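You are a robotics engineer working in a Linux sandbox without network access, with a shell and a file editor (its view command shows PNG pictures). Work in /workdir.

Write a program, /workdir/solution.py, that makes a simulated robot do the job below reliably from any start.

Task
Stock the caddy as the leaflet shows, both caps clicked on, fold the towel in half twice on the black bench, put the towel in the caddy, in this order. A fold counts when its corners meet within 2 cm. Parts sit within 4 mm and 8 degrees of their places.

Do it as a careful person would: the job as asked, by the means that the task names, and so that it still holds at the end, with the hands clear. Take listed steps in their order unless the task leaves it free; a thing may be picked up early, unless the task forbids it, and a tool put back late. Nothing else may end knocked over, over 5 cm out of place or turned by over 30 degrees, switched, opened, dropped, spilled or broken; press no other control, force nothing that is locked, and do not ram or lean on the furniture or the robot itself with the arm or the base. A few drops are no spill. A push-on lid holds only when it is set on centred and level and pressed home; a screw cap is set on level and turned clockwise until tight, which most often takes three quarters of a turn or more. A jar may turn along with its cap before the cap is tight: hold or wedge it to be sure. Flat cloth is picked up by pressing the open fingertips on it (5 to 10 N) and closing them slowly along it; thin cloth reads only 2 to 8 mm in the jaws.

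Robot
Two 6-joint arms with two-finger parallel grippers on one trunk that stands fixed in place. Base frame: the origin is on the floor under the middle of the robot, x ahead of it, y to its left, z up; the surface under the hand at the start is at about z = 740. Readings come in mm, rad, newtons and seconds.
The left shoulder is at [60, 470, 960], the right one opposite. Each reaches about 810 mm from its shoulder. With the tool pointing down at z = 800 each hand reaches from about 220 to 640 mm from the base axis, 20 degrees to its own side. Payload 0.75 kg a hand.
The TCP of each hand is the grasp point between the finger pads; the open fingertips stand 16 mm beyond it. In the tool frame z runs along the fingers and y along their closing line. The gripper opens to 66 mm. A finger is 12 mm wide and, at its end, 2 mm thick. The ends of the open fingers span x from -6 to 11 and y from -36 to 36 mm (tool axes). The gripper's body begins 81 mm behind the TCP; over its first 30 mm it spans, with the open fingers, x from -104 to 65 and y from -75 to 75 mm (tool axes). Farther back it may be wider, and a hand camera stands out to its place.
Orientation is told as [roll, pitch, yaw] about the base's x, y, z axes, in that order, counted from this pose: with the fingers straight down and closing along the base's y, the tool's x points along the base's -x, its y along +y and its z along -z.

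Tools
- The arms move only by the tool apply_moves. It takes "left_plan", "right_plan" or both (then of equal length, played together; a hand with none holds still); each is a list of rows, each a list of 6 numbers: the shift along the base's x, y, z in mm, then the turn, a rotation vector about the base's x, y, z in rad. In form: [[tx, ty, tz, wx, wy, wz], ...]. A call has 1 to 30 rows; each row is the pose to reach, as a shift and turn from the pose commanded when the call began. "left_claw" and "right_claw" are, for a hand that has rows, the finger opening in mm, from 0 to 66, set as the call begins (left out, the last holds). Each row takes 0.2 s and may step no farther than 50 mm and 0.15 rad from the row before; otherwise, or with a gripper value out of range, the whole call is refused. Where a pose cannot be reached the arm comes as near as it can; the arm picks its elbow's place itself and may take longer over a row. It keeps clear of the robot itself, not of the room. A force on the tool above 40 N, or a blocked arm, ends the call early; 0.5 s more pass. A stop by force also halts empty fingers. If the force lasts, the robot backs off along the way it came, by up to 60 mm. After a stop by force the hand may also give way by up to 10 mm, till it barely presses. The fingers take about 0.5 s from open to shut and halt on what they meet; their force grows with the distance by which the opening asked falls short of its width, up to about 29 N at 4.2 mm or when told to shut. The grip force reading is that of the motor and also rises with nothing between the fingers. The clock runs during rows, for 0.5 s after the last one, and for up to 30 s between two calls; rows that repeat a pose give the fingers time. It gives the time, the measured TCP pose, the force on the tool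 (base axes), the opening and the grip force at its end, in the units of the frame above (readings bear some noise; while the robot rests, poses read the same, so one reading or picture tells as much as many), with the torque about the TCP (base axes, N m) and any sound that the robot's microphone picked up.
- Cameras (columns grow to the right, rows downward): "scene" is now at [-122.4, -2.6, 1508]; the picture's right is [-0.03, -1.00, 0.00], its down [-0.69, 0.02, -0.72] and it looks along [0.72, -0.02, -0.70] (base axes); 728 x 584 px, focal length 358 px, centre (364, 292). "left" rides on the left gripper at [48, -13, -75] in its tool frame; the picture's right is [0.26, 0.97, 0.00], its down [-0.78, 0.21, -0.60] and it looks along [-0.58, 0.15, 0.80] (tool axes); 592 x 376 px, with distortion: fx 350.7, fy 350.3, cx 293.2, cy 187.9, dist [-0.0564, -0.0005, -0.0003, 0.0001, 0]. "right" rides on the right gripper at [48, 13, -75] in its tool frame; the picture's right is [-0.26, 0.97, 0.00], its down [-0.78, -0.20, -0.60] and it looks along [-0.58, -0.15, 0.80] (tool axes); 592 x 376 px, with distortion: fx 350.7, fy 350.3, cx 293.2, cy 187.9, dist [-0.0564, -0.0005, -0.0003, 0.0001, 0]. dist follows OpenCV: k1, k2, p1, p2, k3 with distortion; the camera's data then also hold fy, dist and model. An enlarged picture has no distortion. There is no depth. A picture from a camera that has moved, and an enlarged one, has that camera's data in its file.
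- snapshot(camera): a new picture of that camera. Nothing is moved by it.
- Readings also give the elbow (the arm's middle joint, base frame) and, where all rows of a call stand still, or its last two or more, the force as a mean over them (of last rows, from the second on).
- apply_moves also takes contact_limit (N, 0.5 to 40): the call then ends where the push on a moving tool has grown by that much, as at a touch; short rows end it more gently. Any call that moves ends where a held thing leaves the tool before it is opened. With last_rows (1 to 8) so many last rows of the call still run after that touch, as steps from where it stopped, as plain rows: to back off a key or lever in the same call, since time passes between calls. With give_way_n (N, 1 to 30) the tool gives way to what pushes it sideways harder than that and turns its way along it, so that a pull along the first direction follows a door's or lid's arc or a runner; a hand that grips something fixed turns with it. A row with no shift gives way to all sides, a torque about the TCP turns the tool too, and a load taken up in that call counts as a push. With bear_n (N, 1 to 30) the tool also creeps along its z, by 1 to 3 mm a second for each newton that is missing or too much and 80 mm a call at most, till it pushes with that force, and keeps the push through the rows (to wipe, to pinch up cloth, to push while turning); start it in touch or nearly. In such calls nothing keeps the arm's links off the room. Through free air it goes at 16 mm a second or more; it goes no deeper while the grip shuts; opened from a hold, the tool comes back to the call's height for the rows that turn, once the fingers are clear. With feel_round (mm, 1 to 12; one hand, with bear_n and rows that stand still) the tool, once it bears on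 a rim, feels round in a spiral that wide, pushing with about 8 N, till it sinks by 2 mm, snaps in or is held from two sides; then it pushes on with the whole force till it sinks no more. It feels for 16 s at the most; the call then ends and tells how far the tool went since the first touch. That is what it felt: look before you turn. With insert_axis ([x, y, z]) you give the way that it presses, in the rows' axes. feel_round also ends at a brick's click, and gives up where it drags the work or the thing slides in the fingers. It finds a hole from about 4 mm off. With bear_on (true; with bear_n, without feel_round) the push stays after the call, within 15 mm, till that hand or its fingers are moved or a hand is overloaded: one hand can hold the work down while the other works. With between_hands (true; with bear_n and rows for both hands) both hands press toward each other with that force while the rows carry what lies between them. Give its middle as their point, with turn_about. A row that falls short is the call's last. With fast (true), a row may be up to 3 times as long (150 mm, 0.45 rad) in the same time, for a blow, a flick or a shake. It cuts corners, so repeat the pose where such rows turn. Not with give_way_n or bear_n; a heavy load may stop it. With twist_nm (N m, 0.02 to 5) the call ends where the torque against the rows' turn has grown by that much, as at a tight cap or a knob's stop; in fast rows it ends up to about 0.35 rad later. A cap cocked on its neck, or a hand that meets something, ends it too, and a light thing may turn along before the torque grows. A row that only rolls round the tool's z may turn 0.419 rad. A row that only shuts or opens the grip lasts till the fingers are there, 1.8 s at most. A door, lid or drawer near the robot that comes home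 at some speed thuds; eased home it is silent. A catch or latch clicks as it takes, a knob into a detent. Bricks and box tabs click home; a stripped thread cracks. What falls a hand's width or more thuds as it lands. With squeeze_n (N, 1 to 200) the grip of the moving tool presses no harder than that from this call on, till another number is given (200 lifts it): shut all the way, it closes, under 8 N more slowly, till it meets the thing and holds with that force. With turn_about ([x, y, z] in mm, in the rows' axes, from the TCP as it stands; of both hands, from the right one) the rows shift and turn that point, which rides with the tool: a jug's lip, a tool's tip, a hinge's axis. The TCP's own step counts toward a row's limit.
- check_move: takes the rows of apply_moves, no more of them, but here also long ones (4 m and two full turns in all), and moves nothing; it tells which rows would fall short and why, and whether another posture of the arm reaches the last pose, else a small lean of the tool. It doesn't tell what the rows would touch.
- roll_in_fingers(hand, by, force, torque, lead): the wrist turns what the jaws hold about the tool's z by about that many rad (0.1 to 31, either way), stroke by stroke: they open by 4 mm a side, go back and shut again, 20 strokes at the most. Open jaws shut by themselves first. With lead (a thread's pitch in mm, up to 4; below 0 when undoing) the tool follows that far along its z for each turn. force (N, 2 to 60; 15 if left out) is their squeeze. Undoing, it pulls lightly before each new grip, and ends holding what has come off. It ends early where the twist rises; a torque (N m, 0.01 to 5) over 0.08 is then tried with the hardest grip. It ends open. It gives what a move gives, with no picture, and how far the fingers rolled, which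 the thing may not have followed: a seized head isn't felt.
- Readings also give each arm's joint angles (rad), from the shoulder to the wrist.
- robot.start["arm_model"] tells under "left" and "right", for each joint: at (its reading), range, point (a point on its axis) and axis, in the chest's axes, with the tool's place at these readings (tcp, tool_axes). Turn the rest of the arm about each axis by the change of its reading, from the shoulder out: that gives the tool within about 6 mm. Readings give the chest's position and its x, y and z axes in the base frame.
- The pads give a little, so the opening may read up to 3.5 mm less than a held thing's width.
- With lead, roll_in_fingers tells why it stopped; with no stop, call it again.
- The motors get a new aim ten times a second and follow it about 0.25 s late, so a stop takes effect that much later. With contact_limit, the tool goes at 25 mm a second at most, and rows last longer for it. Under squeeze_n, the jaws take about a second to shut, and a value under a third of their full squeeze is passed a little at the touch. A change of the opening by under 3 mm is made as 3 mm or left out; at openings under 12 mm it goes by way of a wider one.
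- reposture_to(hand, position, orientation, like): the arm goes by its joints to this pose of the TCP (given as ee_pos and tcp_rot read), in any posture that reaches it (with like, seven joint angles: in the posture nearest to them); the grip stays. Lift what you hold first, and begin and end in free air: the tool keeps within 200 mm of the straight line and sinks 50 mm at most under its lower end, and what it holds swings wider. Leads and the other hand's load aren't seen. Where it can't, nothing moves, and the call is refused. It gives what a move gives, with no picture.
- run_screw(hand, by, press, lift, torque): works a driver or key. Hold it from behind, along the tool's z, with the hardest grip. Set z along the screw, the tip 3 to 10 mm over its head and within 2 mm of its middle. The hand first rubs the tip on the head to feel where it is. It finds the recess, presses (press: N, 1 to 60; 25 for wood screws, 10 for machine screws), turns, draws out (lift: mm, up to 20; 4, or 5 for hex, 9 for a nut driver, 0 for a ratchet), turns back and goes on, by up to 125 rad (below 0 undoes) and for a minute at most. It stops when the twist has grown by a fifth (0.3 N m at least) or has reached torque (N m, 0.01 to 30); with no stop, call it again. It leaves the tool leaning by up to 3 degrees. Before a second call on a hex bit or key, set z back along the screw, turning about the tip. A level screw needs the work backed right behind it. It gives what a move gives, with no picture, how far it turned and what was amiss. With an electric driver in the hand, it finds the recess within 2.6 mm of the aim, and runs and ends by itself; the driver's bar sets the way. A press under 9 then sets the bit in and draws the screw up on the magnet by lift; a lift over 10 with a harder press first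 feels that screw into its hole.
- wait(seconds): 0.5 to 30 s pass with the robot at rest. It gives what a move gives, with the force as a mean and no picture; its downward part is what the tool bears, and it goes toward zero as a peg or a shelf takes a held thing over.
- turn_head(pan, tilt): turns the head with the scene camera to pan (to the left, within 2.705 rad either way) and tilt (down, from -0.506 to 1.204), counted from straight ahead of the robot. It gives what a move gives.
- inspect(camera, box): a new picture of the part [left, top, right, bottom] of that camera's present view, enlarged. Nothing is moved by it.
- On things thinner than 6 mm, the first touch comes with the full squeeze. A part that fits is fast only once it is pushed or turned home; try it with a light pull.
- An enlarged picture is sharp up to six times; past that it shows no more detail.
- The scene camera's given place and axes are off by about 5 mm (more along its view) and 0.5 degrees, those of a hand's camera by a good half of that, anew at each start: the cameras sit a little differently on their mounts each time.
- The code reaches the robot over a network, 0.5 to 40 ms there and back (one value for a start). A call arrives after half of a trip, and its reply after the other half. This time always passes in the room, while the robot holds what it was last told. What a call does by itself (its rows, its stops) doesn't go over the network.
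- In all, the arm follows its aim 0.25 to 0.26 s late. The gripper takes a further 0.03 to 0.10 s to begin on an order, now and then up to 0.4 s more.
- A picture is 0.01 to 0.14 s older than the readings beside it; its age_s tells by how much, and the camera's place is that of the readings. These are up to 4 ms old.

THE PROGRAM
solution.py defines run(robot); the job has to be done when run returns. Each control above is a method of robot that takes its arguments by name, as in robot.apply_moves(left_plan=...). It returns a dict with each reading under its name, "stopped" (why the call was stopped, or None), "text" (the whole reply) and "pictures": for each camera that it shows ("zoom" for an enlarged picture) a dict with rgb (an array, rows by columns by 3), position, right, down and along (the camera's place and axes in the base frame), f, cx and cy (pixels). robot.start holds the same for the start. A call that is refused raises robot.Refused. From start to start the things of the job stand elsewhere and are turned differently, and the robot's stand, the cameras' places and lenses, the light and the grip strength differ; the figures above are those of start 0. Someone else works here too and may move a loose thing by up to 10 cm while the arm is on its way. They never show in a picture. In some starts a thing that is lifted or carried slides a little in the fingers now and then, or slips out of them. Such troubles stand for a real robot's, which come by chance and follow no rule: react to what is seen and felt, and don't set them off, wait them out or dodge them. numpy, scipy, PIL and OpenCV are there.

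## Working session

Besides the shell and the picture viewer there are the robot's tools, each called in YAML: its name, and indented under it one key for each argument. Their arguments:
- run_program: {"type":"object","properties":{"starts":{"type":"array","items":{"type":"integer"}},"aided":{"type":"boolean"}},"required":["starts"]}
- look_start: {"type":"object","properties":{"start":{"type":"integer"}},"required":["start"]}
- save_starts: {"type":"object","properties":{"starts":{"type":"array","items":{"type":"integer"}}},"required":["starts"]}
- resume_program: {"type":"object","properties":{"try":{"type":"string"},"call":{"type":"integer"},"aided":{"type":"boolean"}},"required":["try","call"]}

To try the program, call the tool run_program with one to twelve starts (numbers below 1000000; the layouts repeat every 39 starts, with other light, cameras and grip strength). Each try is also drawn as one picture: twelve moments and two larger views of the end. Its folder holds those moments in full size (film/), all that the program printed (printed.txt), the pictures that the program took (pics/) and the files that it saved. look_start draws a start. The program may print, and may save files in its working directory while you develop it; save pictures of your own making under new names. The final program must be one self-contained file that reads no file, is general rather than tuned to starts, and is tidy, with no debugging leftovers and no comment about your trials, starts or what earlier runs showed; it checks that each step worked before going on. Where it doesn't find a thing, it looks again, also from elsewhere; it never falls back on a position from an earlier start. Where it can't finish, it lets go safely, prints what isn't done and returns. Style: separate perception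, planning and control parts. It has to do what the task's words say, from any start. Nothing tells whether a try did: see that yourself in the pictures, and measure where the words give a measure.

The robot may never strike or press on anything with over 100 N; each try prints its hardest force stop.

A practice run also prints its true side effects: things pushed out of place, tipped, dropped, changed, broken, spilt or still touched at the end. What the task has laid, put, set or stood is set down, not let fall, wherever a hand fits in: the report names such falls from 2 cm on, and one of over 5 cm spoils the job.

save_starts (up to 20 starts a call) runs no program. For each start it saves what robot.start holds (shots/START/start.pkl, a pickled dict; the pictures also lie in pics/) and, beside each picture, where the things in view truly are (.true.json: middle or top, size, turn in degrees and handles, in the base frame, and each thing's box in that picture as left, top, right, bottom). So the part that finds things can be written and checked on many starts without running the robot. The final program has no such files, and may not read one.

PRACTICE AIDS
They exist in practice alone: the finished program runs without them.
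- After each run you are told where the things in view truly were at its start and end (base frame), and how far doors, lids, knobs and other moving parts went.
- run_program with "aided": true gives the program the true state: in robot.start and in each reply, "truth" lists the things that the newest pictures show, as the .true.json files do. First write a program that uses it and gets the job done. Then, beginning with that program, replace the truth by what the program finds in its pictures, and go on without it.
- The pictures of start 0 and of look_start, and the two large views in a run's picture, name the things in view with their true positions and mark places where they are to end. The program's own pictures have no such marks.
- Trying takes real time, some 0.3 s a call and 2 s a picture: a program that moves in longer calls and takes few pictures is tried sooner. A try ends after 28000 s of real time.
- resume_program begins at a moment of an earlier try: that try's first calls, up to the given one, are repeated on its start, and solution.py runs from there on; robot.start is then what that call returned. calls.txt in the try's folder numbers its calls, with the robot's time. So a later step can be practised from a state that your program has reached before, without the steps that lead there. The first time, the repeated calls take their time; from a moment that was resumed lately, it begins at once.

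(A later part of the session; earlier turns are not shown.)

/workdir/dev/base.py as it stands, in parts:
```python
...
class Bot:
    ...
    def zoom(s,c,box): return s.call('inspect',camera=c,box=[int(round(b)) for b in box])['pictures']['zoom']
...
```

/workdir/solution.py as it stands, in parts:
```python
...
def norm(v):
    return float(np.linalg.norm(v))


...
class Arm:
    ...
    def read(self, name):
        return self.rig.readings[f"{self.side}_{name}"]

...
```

View /workdir/tmp/ends116.png

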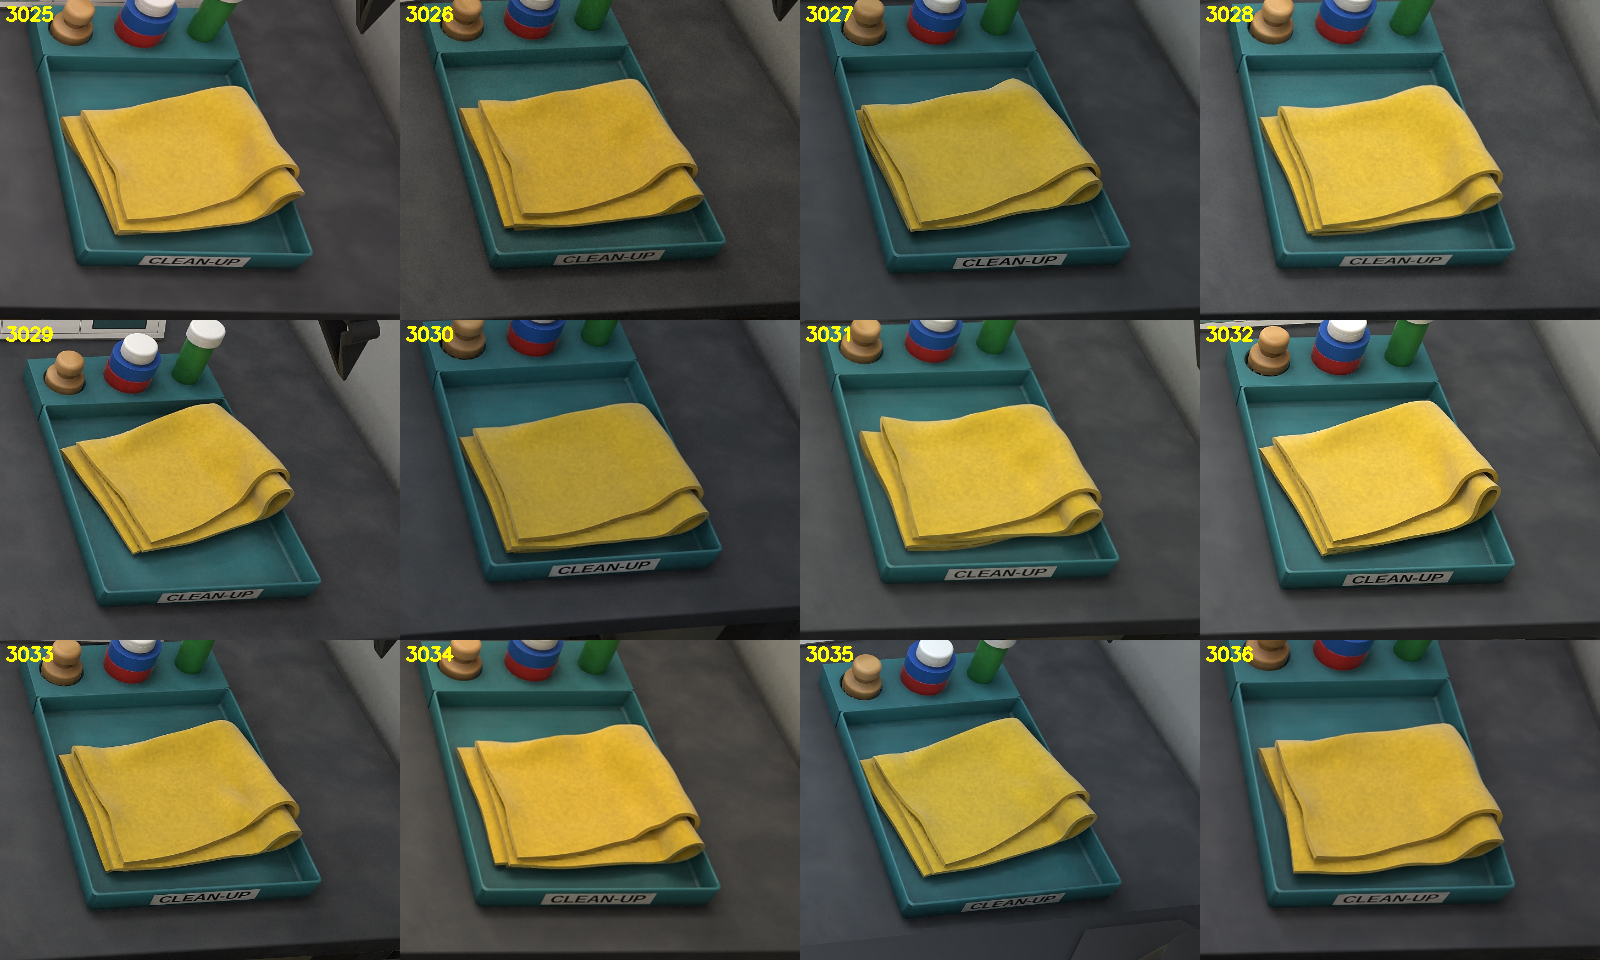

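run_program:
  starts: [3037,3038,3039,3040,3041,3042,3043,3044,3045,3046,3047,3048]

```text
start 3037: the program ran to its end; ended at 574 s after 521 calls; force stops 0; side effects: none; picture: runs/117_start3037/film.png
truly, at the start (base frame, mm): round brush middle [500.0, 294.0, 768.0], turned 30.0 degrees; red tape roll middle [638.0, 403.0, 749.0], turned 145.0 degrees; blue tape roll middle [360.0, 279.0, 749.0], turned 98.0 degrees; waste bag roll middle [434.0, 408.0, 770.0], turned -30.0 degrees; peg cap middle [473.0, 209.0, 748.0], turned -77.0 degrees; peg cap middle [618.0, 276.0, 748.0], turned 118.0 degrees; towel middle [468.0, -17.0, 743.0], its own corners [[326.0, 199.0, 743.0], [307.0, -203.0, 743.0], [604.0, -226.0, 743.0], [622.0, 175.0, 743.0]], 100% lying open; black bench top [614.0, -30.0, 740.0], turned 0.0 degrees; caddy top [460.0, -375.0, 744.0], turned -90.0 degrees; caddy middle [498.0, -375.0, 790.0], turned -90.0 degrees
truly, at the end (base frame, mm): round brush middle [621.0, -304.0, 780.0], turned -38.0 degrees; red tape roll middle [623.0, -379.0, 779.0], turned 53.0 degrees; blue tape roll middle [623.0, -380.0, 798.0], turned 79.0 degrees; waste bag roll middle [622.0, -450.0, 800.0], turned -125.0 degrees; peg cap middle [622.0, -449.0, 840.0], turned -104.0 degrees; peg cap middle [622.0, -379.0, 818.0], turned 38.0 degrees; towel middle [445.0, -387.0, 758.0], its own corners [[368.0, -308.0, 766.0], [371.0, -302.0, 747.0], [371.0, -293.0, 752.0], [365.0, -299.0, 759.0]], 27% lying open; black bench top [614.0, -30.0, 740.0], turned 0.0 degrees; caddy top [460.0, -375.0, 744.0], turned -90.0 degrees; caddy middle [498.0, -375.0, 790.0], turned -90.0 degrees
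The caddy is stocked and the folded towel lies in it.

start 3038: the program ran to its end; ended at 540 s after 496 calls; force stops 0; side effects: none; picture: runs/117_start3038/film.png
truly, at the start (base frame, mm): round brush middle [440.0, 243.0, 768.0], turned 170.0 degrees; red tape roll middle [451.0, 503.0, 749.0], turned -115.0 degrees; blue tape roll middle [672.0, 306.0, 749.0], turned 110.0 degrees; waste bag roll middle [494.0, 333.0, 770.0], turned 121.0 degrees; peg cap middle [352.0, 290.0, 748.0], turned 1.0 degrees; peg cap middle [697.0, 161.0, 748.0], turned -103.0 degrees; towel middle [529.0, 14.0, 743.0], its own corners [[370.0, 218.0, 743.0], [383.0, -184.0, 743.0], [680.0, -184.0, 743.0], [667.0, 218.0, 743.0]], 100% lying open; black bench top [614.0, -30.0, 740.0], turned 0.0 degrees; caddy top [460.0, -375.0, 744.0], turned -90.0 degrees; caddy middle [498.0, -375.0, 790.0], turned -90.0 degrees
truly, at the end (base frame, mm): round brush middle [620.0, -303.0, 780.0], turned 119.0 degrees; red tape roll middle [623.0, -380.0, 779.0], turned 149.0 degrees; blue tape roll middle [623.0, -379.0, 798.0], turned 37.0 degrees; waste bag roll middle [623.0, -449.0, 800.0], turned 41.0 degrees; peg cap middle [622.0, -449.0, 840.0], turned -64.0 degrees; peg cap middle [622.0, -379.0, 818.0], turned 171.0 degrees; towel middle [447.0, -387.0, 758.0], its own corners [[379.0, -303.0, 768.0], [373.0, -299.0, 747.0], [373.0, -291.0, 752.0], [374.0, -293.0, 760.0]], 26% lying open; black bench top [614.0, -30.0, 740.0], turned 0.0 degrees; caddy top [460.0, -375.0, 744.0], turned -90.0 degrees; caddy middle [498.0, -375.0, 790.0], turned -90.0 degrees
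The caddy is stocked and the folded towel lies in it.

start 3039: the program ran to its end; ended at 520 s after 457 calls; force stops 0; side effects: none; picture: runs/117_start3039/film.png
truly, at the start (base frame, mm): round brush middle [288.0, 407.0, 768.0], turned -9.0 degrees; red tape roll middle [334.0, 327.0, 749.0], turned -116.0 degrees; blue tape roll middle [329.0, 232.0, 749.0], turned -76.0 degrees; waste bag roll middle [440.0, 351.0, 770.0], turned 137.0 degrees; peg cap middle [672.0, 186.0, 748.0], turned 80.0 degrees; peg cap middle [258.0, 285.0, 748.0], turned -100.0 degrees; towel middle [375.0, -35.0, 743.0], its own corners [[216.0, 169.0, 743.0], [229.0, -233.0, 743.0], [526.0, -233.0, 743.0], [513.0, 169.0, 743.0]], 100% lying open; black bench top [514.0, -30.0, 740.0], turned 0.0 degrees; caddy top [360.0, -375.0, 744.0], turned -90.0 degrees; caddy middle [398.0, -375.0, 790.0], turned -90.0 degrees
truly, at the end (base frame, mm): round brush middle [522.0, -302.0, 780.0], turned -100.0 degrees; red tape roll middle [523.0, -379.0, 779.0], turned 159.0 degrees; blue tape roll middle [523.0, -379.0, 798.0], turned -148.0 degrees; waste bag roll middle [522.0, -449.0, 800.0], turned 24.0 degrees; peg cap middle [522.0, -449.0, 840.0], turned -24.0 degrees; peg cap middle [522.0, -379.0, 818.0], turned -174.0 degrees; towel middle [364.0, -387.0, 758.0], its own corners [[285.0, -304.0, 766.0], [287.0, -315.0, 747.0], [281.0, -303.0, 751.0], [278.0, -301.0, 759.0]], 26% lying open; black bench top [514.0, -30.0, 740.0], turned 0.0 degrees; caddy top [360.0, -375.0, 744.0], turned -90.0 degrees; caddy middle [398.0, -375.0, 790.0], turned -90.0 degrees; leaflet middle [715.0, -346.0, 873.0], turned -90.0 degrees
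truly, parts that move: mailer tuck flap turns from 90 (shut) to 0 (open) degrees: -0 at the start, -0 to -0 on the way, -0 at the end
Setback: the bag roll is not where it was
The caddy is stocked and the folded towel lies in it.

start 3040: the program ran to its end; ended at 527 s after 474 calls; force stops 0; side effects: none; picture: runs/117_start3040/film.png
truly, at the start (base frame, mm): round brush middle [358.0, 423.0, 768.0], turned 113.0 degrees; red tape roll middle [572.0, 416.0, 749.0], turned 31.0 degrees; blue tape roll middle [478.0, 237.0, 749.0], turned -101.0 degrees; waste bag roll middle [501.0, 487.0, 770.0], turned -97.0 degrees; peg cap middle [356.0, 302.0, 748.0], turned 112.0 degrees; peg cap middle [563.0, 286.0, 748.0], turned -41.0 degrees; towel middle [516.0, -44.0, 743.0], its own corners [[365.0, 166.0, 743.0], [363.0, -236.0, 743.0], [660.0, -247.0, 743.0], [662.0, 154.0, 743.0]], 100% lying open; black bench top [614.0, -30.0, 740.0], turned 0.0 degrees; caddy top [460.0, -375.0, 744.0], turned -90.0 degrees
truly, at the end (base frame, mm): round brush middle [620.0, -304.0, 780.0], turned 35.0 degrees; red tape roll middle [623.0, -379.0, 779.0], turned -59.0 degrees; blue tape roll middle [623.0, -379.0, 798.0], turned -168.0 degrees; waste bag roll middle [621.0, -449.0, 800.0], turned 157.0 degrees; peg cap middle [622.0, -379.0, 818.0], turned 47.0 degrees; peg cap middle [622.0, -449.0, 840.0], turned -124.0 degrees; towel middle [451.0, -391.0, 759.0], its own corners [[375.0, -311.0, 767.0], [375.0, -307.0, 747.0], [373.0, -298.0, 752.0], [370.0, -304.0, 760.0]], 26% lying open; black bench top [614.0, -30.0, 740.0], turned 0.0 degrees; caddy top [460.0, -375.0, 744.0], turned -90.0 degrees; caddy middle [498.0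, -375.0, 790.0], turned -90.0 degrees
The caddy is stocked and the folded towel lies in it.

start 3041: the program ran to its end; ended at 560 s after 510 calls; force stops 0; side effects: none; picture: runs/117_start3041/film.png
truly, at the start (base frame, mm): round brush middle [323.0, 252.0, 768.0], turned 32.0 degrees; red tape roll middle [356.0, 358.0, 749.0], turned 57.0 degrees; blue tape roll middle [456.0, 348.0, 749.0], turned -45.0 degrees; waste bag roll middle [408.0, 265.0, 770.0], turned 152.0 degrees; peg cap middle [475.0, 168.0, 748.0], turned 14.0 degrees; peg cap middle [553.0, 228.0, 748.0], turned 79.0 degrees; towel middle [419.0, -76.0, 743.0], its own corners [[248.0, 118.0, 743.0], [285.0, -282.0, 743.0], [582.0, -264.0, 743.0], [544.0, 136.0, 743.0]], 100% lying open; black bench top [564.0, -80.0, 740.0], turned 0.0 degrees; caddy top [410.0, -425.0, 744.0], turned -90.0 degrees; caddy middle [448.0, -425.0, 790.0], turned -90.0 degrees
truly, at the end (base frame, mm): round brush middle [570.0, -353.0, 780.0], turned -34.0 degrees; red tape roll middle [573.0, -429.0, 779.0], turned -57.0 degrees; blue tape roll middle [573.0, -430.0, 798.0], turned -147.0 degrees; waste bag roll middle [572.0, -499.0, 800.0], turned 57.0 degrees; peg cap middle [572.0, -499.0, 840.0], turned -73.0 degrees; peg cap middle [572.0, -429.0, 818.0], turned -18.0 degrees; towel middle [409.0, -434.0, 758.0], its own corners [[334.0, -347.0, 767.0], [334.0, -356.0, 747.0], [329.0, -344.0, 751.0], [327.0, -345.0, 759.0]], 26% lying open; black bench top [564.0, -80.0, 740.0], turned 0.0 degrees; caddy top [410.0, -425.0, 744.0], turned -90.0 degrees; caddy middle [448.0, -425.0, 790.0], turned -90.0 degrees
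Setback: a move was cut short (stopped in row 7 (left hand): the held thing left the tool; the commanded pose is now the measured one)
The caddy is stocked and the folded towel lies in it.

start 3042: the program ran to its end; ended at 586 s after 510 calls; force stops 0; side effects: none; picture: runs/117_start3042/film.png
truly, at the start (base frame, mm): round brush middle [511.0, 266.0, 768.0], turned -21.0 degrees; red tape roll middle [463.0, 371.0, 749.0], turned 154.0 degrees; blue tape roll middle [693.0, 206.0, 749.0], turned 159.0 degrees; waste bag roll middle [708.0, 277.0, 770.0], turned 23.0 degrees; peg cap middle [420.0, 268.0, 748.0], turned 67.0 degrees; peg cap middle [341.0, 217.0, 748.0], turned -77.0 degrees; towel middle [488.0, -34.0, 743.0], its own corners [[324.0, 166.0, 743.0], [346.0, -235.0, 743.0], [643.0, -228.0, 743.0], [621.0, 173.0, 743.0]], 100% lying open; black bench top [614.0, -30.0, 740.0], turned 0.0 degrees; caddy top [460.0, -375.0, 744.0], turned -90.0 degrees; caddy middle [498.0, -375.0, 790.0], turned -90.0 degrees
truly, at the end (base frame, mm): round brush middle [620.0, -303.0, 780.0], turned -82.0 degrees; red tape roll middle [623.0, -379.0, 779.0], turned 72.0 degrees; blue tape roll middle [622.0, -380.0, 798.0], turned 60.0 degrees; waste bag roll middle [622.0, -449.0, 800.0], turned -70.0 degrees; peg cap middle [622.0, -379.0, 818.0], turned -4.0 degrees; peg cap middle [623.0, -449.0, 840.0], turned -141.0 degrees; towel middle [450.0, -395.0, 760.0], its own corners [[363.0, -327.0, 768.0], [360.0, -329.0, 747.0], [357.0, -325.0, 752.0], [356.0, -322.0, 759.0]], 25% lying open; black bench top [614.0, -30.0, 740.0], turned 0.0 degrees; caddy top [460.0, -375.0, 744.0], turned -90.0 degrees; caddy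 middle [498.0, -375.0, 790.0], turned -90.0 degrees
The caddy is stocked and the folded towel lies in it.

start 3043: the program ran to its end; ended at 517 s after 470 calls; force stops 0; side effects: none; picture: runs/117_start3043/film.png
truly, at the start (base frame, mm): round brush middle [244.0, 275.0, 768.0], turned 168.0 degrees; red tape roll middle [540.0, 407.0, 749.0], turned -113.0 degrees; blue tape roll middle [335.0, 242.0, 749.0], turned -109.0 degrees; waste bag roll middle [310.0, 405.0, 770.0], turned 28.0 degrees; peg cap middle [614.0, 235.0, 748.0], turned -56.0 degrees; peg cap middle [620.0, 350.0, 748.0], turned 21.0 degrees; towel middle [419.0, -24.0, 743.0], its own corners [[274.0, 190.0, 743.0], [261.0, -212.0, 743.0], [557.0, -231.0, 743.0], [571.0, 170.0, 743.0]], 100% lying open; black bench top [514.0, -30.0, 740.0], turned 0.0 degrees; caddy top [360.0, -375.0, 744.0], turned -90.0 degrees
truly, at the end (base frame, mm): round brush middle [520.0, -303.0, 780.0], turned 85.0 degrees; red tape roll middle [523.0, -378.0, 779.0], turned 145.0 degrees; blue tape roll middle [523.0, -379.0, 798.0], turned -176.0 degrees; waste bag roll middle [522.0, -448.0, 800.0], turned -75.0 degrees; peg cap middle [522.0, -379.0, 818.0], turned -143.0 degrees; peg cap middle [522.0, -449.0, 840.0], turned -86.0 degrees; towel middle [360.0, -396.0, 760.0], its own corners [[274.0, -322.0, 765.0], [277.0, -310.0, 747.0], [278.0, -322.0, 753.0], [276.0, -320.0, 759.0]], 25% lying open; black bench top [514.0, -30.0, 740.0], turned 0.0 degrees; caddy top [360.0, -375.0, 744.0], turned -90.0 degrees; caddy middle [398.0, -375.0, 790.0], turned -90.0 degrees; leaflet middle [713.0, -358.0, 873.0], turned -93.0 degrees
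The caddy is stocked and the folded towel lies in it.

start 3044: the program ran to its end; ended at 539 s after 484 calls; force stops 0; side effects: none; picture: runs/117_start3044/film.png
truly, at the start (base frame, mm): round brush middle [382.0, 295.0, 768.0], turned -23.0 degrees; red tape roll middle [591.0, 273.0, 749.0], turned -155.0 degrees; blue tape roll middle [672.0, 181.0, 749.0], turned -140.0 degrees; waste bag roll middle [428.0, 358.0, 770.0], turned 84.0 degrees; peg cap middle [426.0, 180.0, 748.0], turned -177.0 degrees; peg cap middle [278.0, 208.0, 748.0], turned 72.0 degrees; towel middle [439.0, -71.0, 743.0], its own corners [[287.0, 138.0, 743.0], [288.0, -265.0, 743.0], [585.0, -274.0, 743.0], [584.0, 129.0, 743.0]], 100% lying open; black bench top [564.0, -80.0, 740.0], turned 0.0 degrees; caddy top [410.0, -425.0, 744.0], turned -90.0 degrees; caddy middle [448.0, -425.0, 790.0], turned -90.0 degrees
truly, at the end (base frame, mm): round brush middle [570.0, -353.0, 780.0], turned -99.0 degrees; red tape roll middle [573.0, -429.0, 779.0], turned 114.0 degrees; blue tape roll middle [573.0, -429.0, 798.0], turned 126.0 degrees; waste bag roll middle [572.0, -499.0, 800.0], turned -34.0 degrees; peg cap middle [572.0, -429.0, 818.0], turned 104.0 degrees; peg cap middle [572.0, -499.0, 840.0], turned 0.0 degrees; towel middle [409.0, -431.0, 757.0], its own corners [[333.0, -350.0, 767.0], [334.0, -351.0, 747.0], [330.0, -335.0, 748.0], [329.0, -345.0, 760.0]], 27% lying open; black bench top [564.0, -80.0, 740.0], turned 0.0 degrees; caddy top [410.0, -425.0, 744.0], turned -90.0 degrees; caddy middle [448.0, -425.0, 790.0], turned -90.0 degrees
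The caddy is stocked and the folded towel lies in it.

start 3045: the program ran to its end; ended at 564 s after 519 calls; force stops 0; side effects: none; picture: runs/117_start3045/film.png
truly, at the start (base frame, mm): round brush middle [304.0, 242.0, 768.0], turned -52.0 degrees; red tape roll middle [310.0, 378.0, 749.0], turned -46.0 degrees; blue tape roll middle [644.0, 268.0, 749.0], turned -20.0 degrees; waste bag roll middle [240.0, 462.0, 770.0], turned 151.0 degrees; peg cap middle [223.0, 308.0, 748.0], turned -29.0 degrees; peg cap middle [552.0, 327.0, 748.0], turned 95.0 degrees; towel middle [369.0, -27.0, 743.0], its own corners [[236.0, 195.0, 743.0], [201.0, -206.0, 743.0], [496.0, -241.0, 743.0], [531.0, 159.0, 743.0]], 100% lying open; black bench top [514.0, -30.0, 740.0], turned 0.0 degrees; caddy top [360.0, -375.0, 744.0], turned -90.0 degrees
truly, at the end (base frame, mm): round brush middle [521.0, -304.0, 780.0], turned -111.0 degrees; red tape roll middle [522.0, -378.0, 779.0], turned -137.0 degrees; blue tape roll middle [523.0, -379.0, 798.0], turned -111.0 degrees; waste bag roll middle [522.0, -449.0, 800.0], turned 34.0 degrees; peg cap middle [522.0, -379.0, 818.0], turned -118.0 degrees; peg cap middle [522.0, -449.0, 840.0], turned -9.0 degrees; towel middle [352.0, -392.0, 759.0], its own corners [[280.0, -310.0, 768.0], [279.0, -306.0, 747.0], [275.0, -302.0, 753.0], [273.0, -301.0, 759.0]], 26% lying open; black bench top [514.0, -30.0, 740.0], turned 0.0 degrees; caddy top [360.0, -375.0, 744.0], turned -90.0 degrees; caddy middle [398.0, -375.0, 790.0], turned -90.0 degrees
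The caddy is stocked and the folded towel lies in it.

start 3046: the program ran to its end; ended at 542 s after 474 calls; force stops 0; side effects: none; picture: runs/117_start3046/film.png
truly, at the start (base frame, mm): round brush middle [471.0, 322.0, 768.0], turned 41.0 degrees; red tape roll middle [421.0, 470.0, 749.0], turned 153.0 degrees; blue tape roll middle [600.0, 222.0, 749.0], turned 6.0 degrees; waste bag roll middle [391.0, 329.0, 770.0], turned 56.0 degrees; peg cap middle [412.0, 219.0, 748.0], turned -165.0 degrees; peg cap middle [508.0, 414.0, 748.0], turned 60.0 degrees; towel middle [516.0, -36.0, 743.0], its own corners [[369.0, 176.0, 743.0], [360.0, -226.0, 743.0], [657.0, -242.0, 743.0], [665.0, 160.0, 743.0]], 100% lying open; black bench top [614.0, -30.0, 740.0], turned 0.0 degrees; caddy top [460.0, -375.0, 744.0], turned -90.0 degrees; caddy middle [498.0, -375.0, 790.0], turned -90.0 degrees
truly, at the end (base frame, mm): round brush middle [623.0, -303.0, 780.0], turned -26.0 degrees; red tape roll middle [623.0, -380.0, 779.0], turned 60.0 degrees; blue tape roll middle [623.0, -380.0, 798.0], turned -65.0 degrees; waste bag roll middle [623.0, -449.0, 800.0], turned -15.0 degrees; peg cap middle [622.0, -379.0, 818.0], turned 129.0 degrees; peg cap middle [622.0, -449.0, 840.0], turned -32.0 degrees; towel middle [443.0, -389.0, 758.0], its own corners [[363.0, -314.0, 767.0], [360.0, -309.0, 747.0], [357.0, -307.0, 753.0], [356.0, -307.0, 760.0]], 26% lying open; black bench top [614.0, -30.0, 740.0], turned 0.0 degrees; caddy top [460.0, -375.0, 744.0], turned -90.0 degrees; caddy middle [498.0, -375.0, 790.0], turned -90.0 degrees
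The caddy is stocked and the folded towel lies in it.

start 3047: the program ran to its end; ended at 645 s after 542 calls; force stops 0; side effects: none; picture: runs/117_start3047/film.png
truly, at the start (base frame, mm): round brush middle [433.0, 255.0, 768.0], turned -144.0 degrees; red tape roll middle [422.0, 408.0, 749.0], turned 166.0 degrees; blue tape roll middle [577.0, 226.0, 749.0], turned 89.0 degrees; waste bag roll middle [779.0, 289.0, 770.0], turned 166.0 degrees; peg cap middle [588.0, 330.0, 748.0], turned 70.0 degrees; peg cap middle [361.0, 313.0, 748.0], turned -148.0 degrees; towel middle [470.0, 30.0, 743.0], its own corners [[318.0, 240.0, 743.0], [318.0, -162.0, 743.0], [614.0, -172.0, 743.0], [608.0, 226.0, 762.0]], 100% lying open; black bench top [614.0, -30.0, 740.0], turned 0.0 degrees; caddy top [460.0, -375.0, 744.0], turned -90.0 degrees
truly, at the end (base frame, mm): round brush middle [620.0, -302.0, 780.0], turned 152.0 degrees; red tape roll middle [623.0, -379.0, 779.0], turned 75.0 degrees; blue tape roll middle [623.0, -380.0, 798.0], turned -14.0 degrees; waste bag roll middle [622.0, -449.0, 800.0], turned 70.0 degrees; peg cap middle [622.0, -379.0, 818.0], turned -15.0 degrees; peg cap middle [622.0, -449.0, 840.0], turned 132.0 degrees; towel middle [456.0, -393.0, 759.0], its own corners [[376.0, -316.0, 767.0], [374.0, -312.0, 747.0], [371.0, -312.0, 753.0], [372.0, -303.0, 759.0]], 25% lying open; black bench top [614.0, -30.0, 740.0], turned 0.0 degrees; caddy top [460.0, -375.0, 744.0], turned -90.0 degrees; caddy middle [498.0, -375.0, 790.0], turned -90.0 degrees
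The caddy is stocked and the folded towel lies in it.

start 3048: the program ran to its end; ended at 539 s after 459 calls; force stops 0; side effects: none; picture: runs/117_start3048/film.png
truly, at the start (base frame, mm): round brush middle [699.0, 375.0, 768.0], turned -165.0 degrees; red tape roll middle [469.0, 461.0, 749.0], turned -81.0 degrees; blue tape roll middle [371.0, 435.0, 749.0], turned -178.0 degrees; waste bag roll middle [388.0, 283.0, 770.0], turned -157.0 degrees; peg cap middle [521.0, 365.0, 748.0], turned -179.0 degrees; peg cap middle [519.0, 273.0, 748.0], turned -126.0 degrees; towel middle [546.0, 5.0, 743.0], its own corners [[395.0, 214.0, 743.0], [394.0, -188.0, 743.0], [691.0, -198.0, 743.0], [691.0, 204.0, 743.0]], 100% lying open; black bench top [664.0, -30.0, 740.0], turned 0.0 degrees; caddy top [510.0, -375.0, 744.0], turned -90.0 degrees
truly, at the end (base frame, mm): round brush middle [674.0, -303.0, 780.0], turned 121.0 degrees; red tape roll middle [673.0, -379.0, 779.0], turned -171.0 degrees; blue tape roll middle [673.0, -379.0, 798.0], turned 97.0 degrees; waste bag roll middle [672.0, -449.0, 800.0], turned 136.0 degrees; peg cap middle [672.0, -449.0, 840.0], turned 96.0 degrees; peg cap middle [672.0, -379.0, 818.0], turned 166.0 degrees; towel middle [501.0, -393.0, 759.0], its own corners [[427.0, -306.0, 766.0], [424.0, -316.0, 747.0], [420.0, -305.0, 752.0], [421.0, -302.0, 759.0]], 26% lying open; black bench top [664.0, -30.0, 740.0], turned 0.0 degrees; caddy top [510.0, -375.0, 744.0], turned -90.0 degrees; caddy middle [548.0, -375.0, 790.0], turned -90.0 degrees
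The caddy is stocked and the folded towel lies in it.
```

```bash
cd /workdir && cmp solution.py final_v4.py && cmp solution.py runs/117_start3048/solution.py && echo "solution.py is the tested text"; python3 - <<'P'
import numpy as np
C={3037:[[368,-308],[371,-302],[371,-293],[365,-299]],3038:[[379,-303],[373,-299],[373,-291],[374,-293]],3039:[[285,-304],[287,-315],[281,-303],[278,-301]],3040:[[375,-311],[375,-307],[373,-298],[370,-304]],3041:[[334,-347],[334,-356],[329,-344],[327,-345]],3042:[[363,-327],[360,-329],[357,-325],[356,-322]],3043:[[274,-322],[277,-310],[278,-322],[276,-320]],3044:[[333,-350],[334,-351],[330,-335],[329,-345]],3045:[[280,-310],[279,-306],[275,-302],[273,-301]],3046:[[363,-314],[360,-309],[357,-307],[356,-307]],3047:[[376,-316],[374,-312],[371,-312],[372,-303]],3048:[[427,-306],[424,-316],[420,-305],[421,-302]]}
for k,c in C.items():
    c=np.array(c); print(k,round(max(np.linalg.norm(a-b) for a in c for b in c),1),end=' | ')
P
echo; grep -H Setback runs/11[67]_*/printed.txt | cut -c1-170; grep -n -i -E "stop|left the" runs/117_start3041/calls.txt | head -3
python3 - <<'P'
import glob,cv2,numpy as np
tiles=[]
for d in sorted(glob.glob('/workdir/runs/117_*')):
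    f=sorted(glob.glob(d+'/pics/*zoom.png'))[-1]; im=cv2.imread(f); im=cv2.resize(im,(320,256)); cv2.putText(im,d[-4:],(5,20),0,0.6,(0,255,255),2); tiles.append(im)
cv2.imwrite('/workdir/tmp/ends117.png',np.vstack([np.hstack(tiles[i:i+4]) for i in (0,4,8)]))
P
```

```text
solution.py is the tested text
3037 15.3 | 3038 13.4 | 3039 16.6 | 3040 13.2 | 3041 13.0 | 3042 8.6 | 3043 12.4 | 3044 16.5 | 3045 11.4 | 3046 9.9 | 3047 13.6 | 3048 14.3 | 
runs/117_start3039/printed.txt:Setback: the bag roll is not where it was
runs/117_start3041/printed.txt:Setback: a move was cut short (stopped in row 7 (left hand): the held thing left the tool; the commanded pose is now the measured one)
```

View /workdir/tmp/ends117.png

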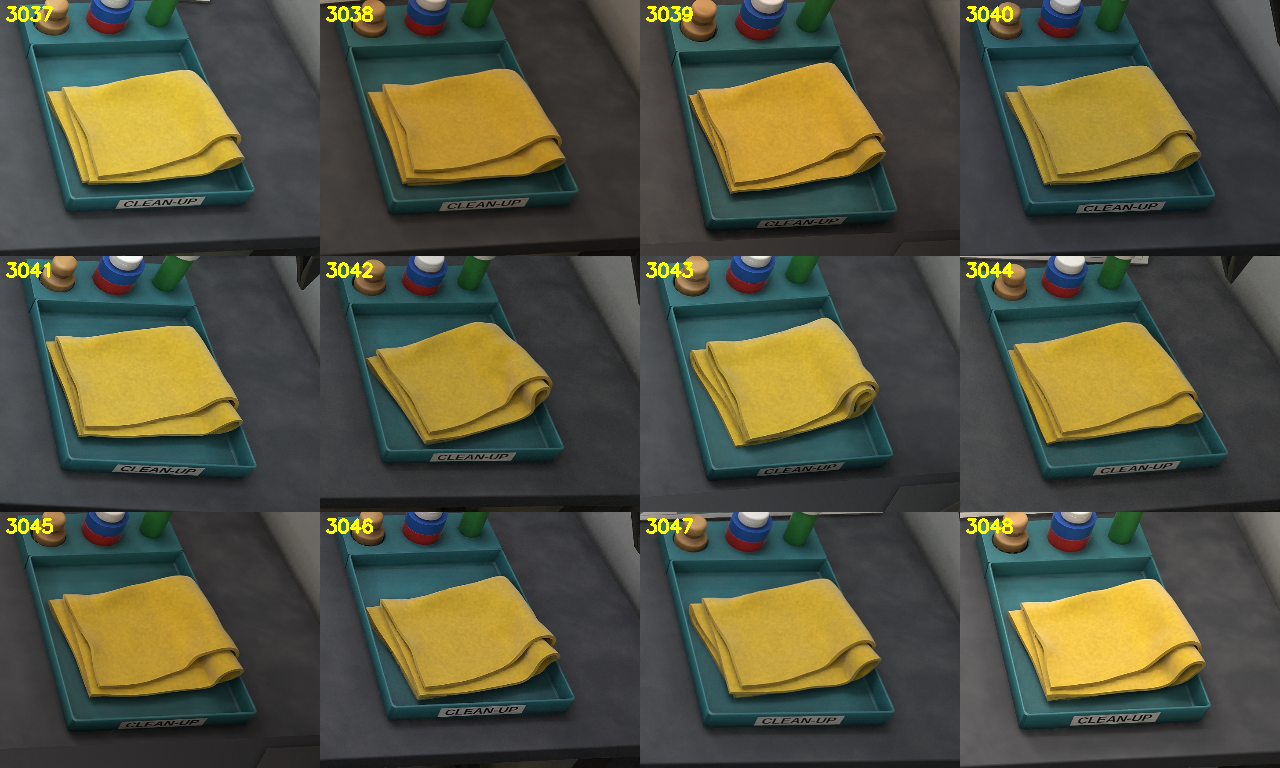

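View /workdir/runs/117_start3041/film.png

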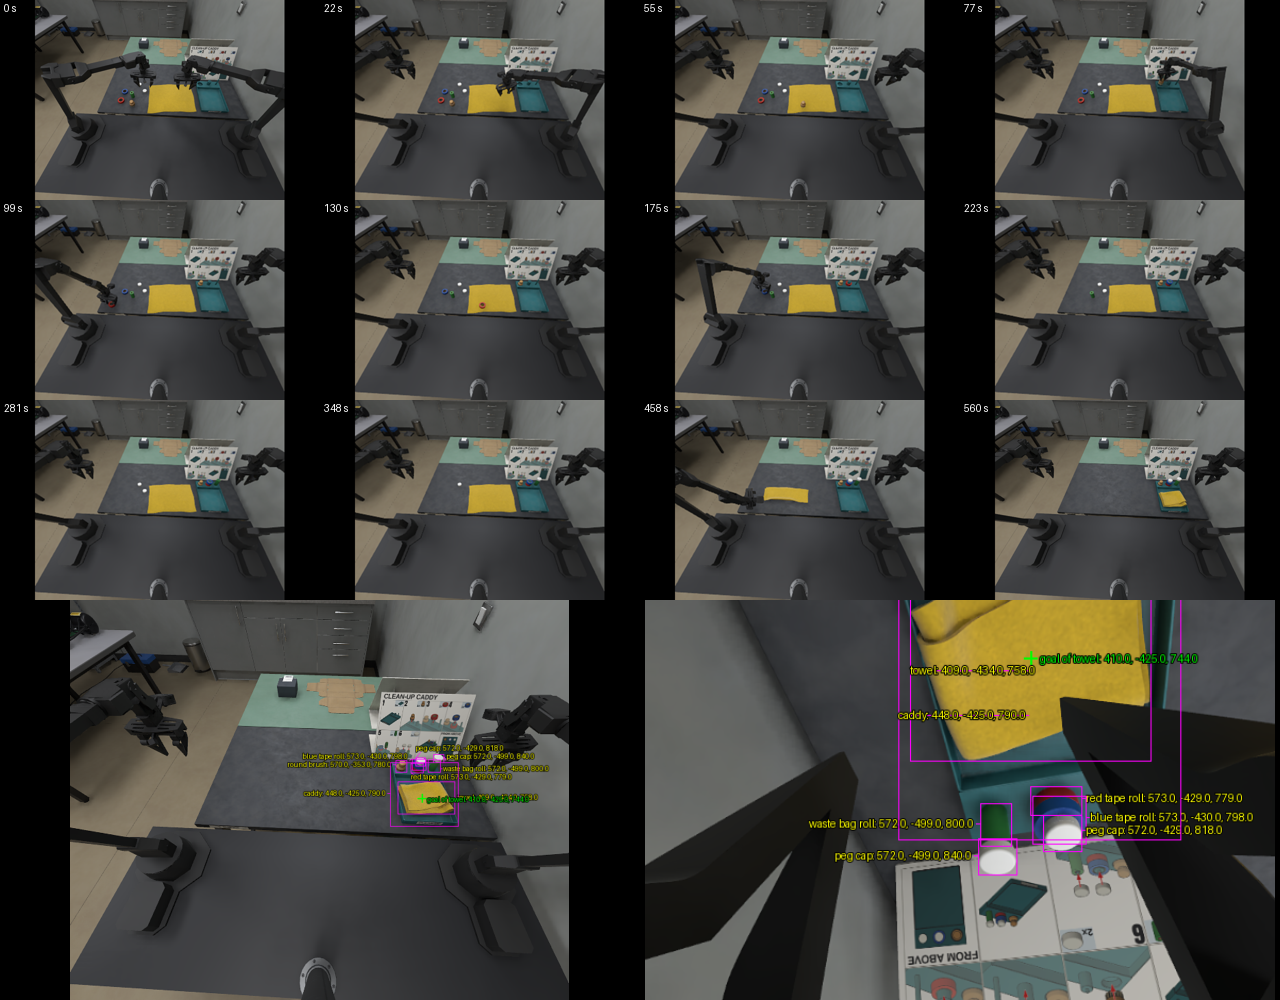

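```bash
cd /workdir && cmp solution.py final_v4.py && echo same && python3 -c "import ast;ast.parse(open('solution.py').read());print('parses')" && wc -l solution.py && grep -nE "open\(|pickle|truth|np\.load|imread|imwrite" solution.py | head
```

```text
same
parses
2247 solution.py
```

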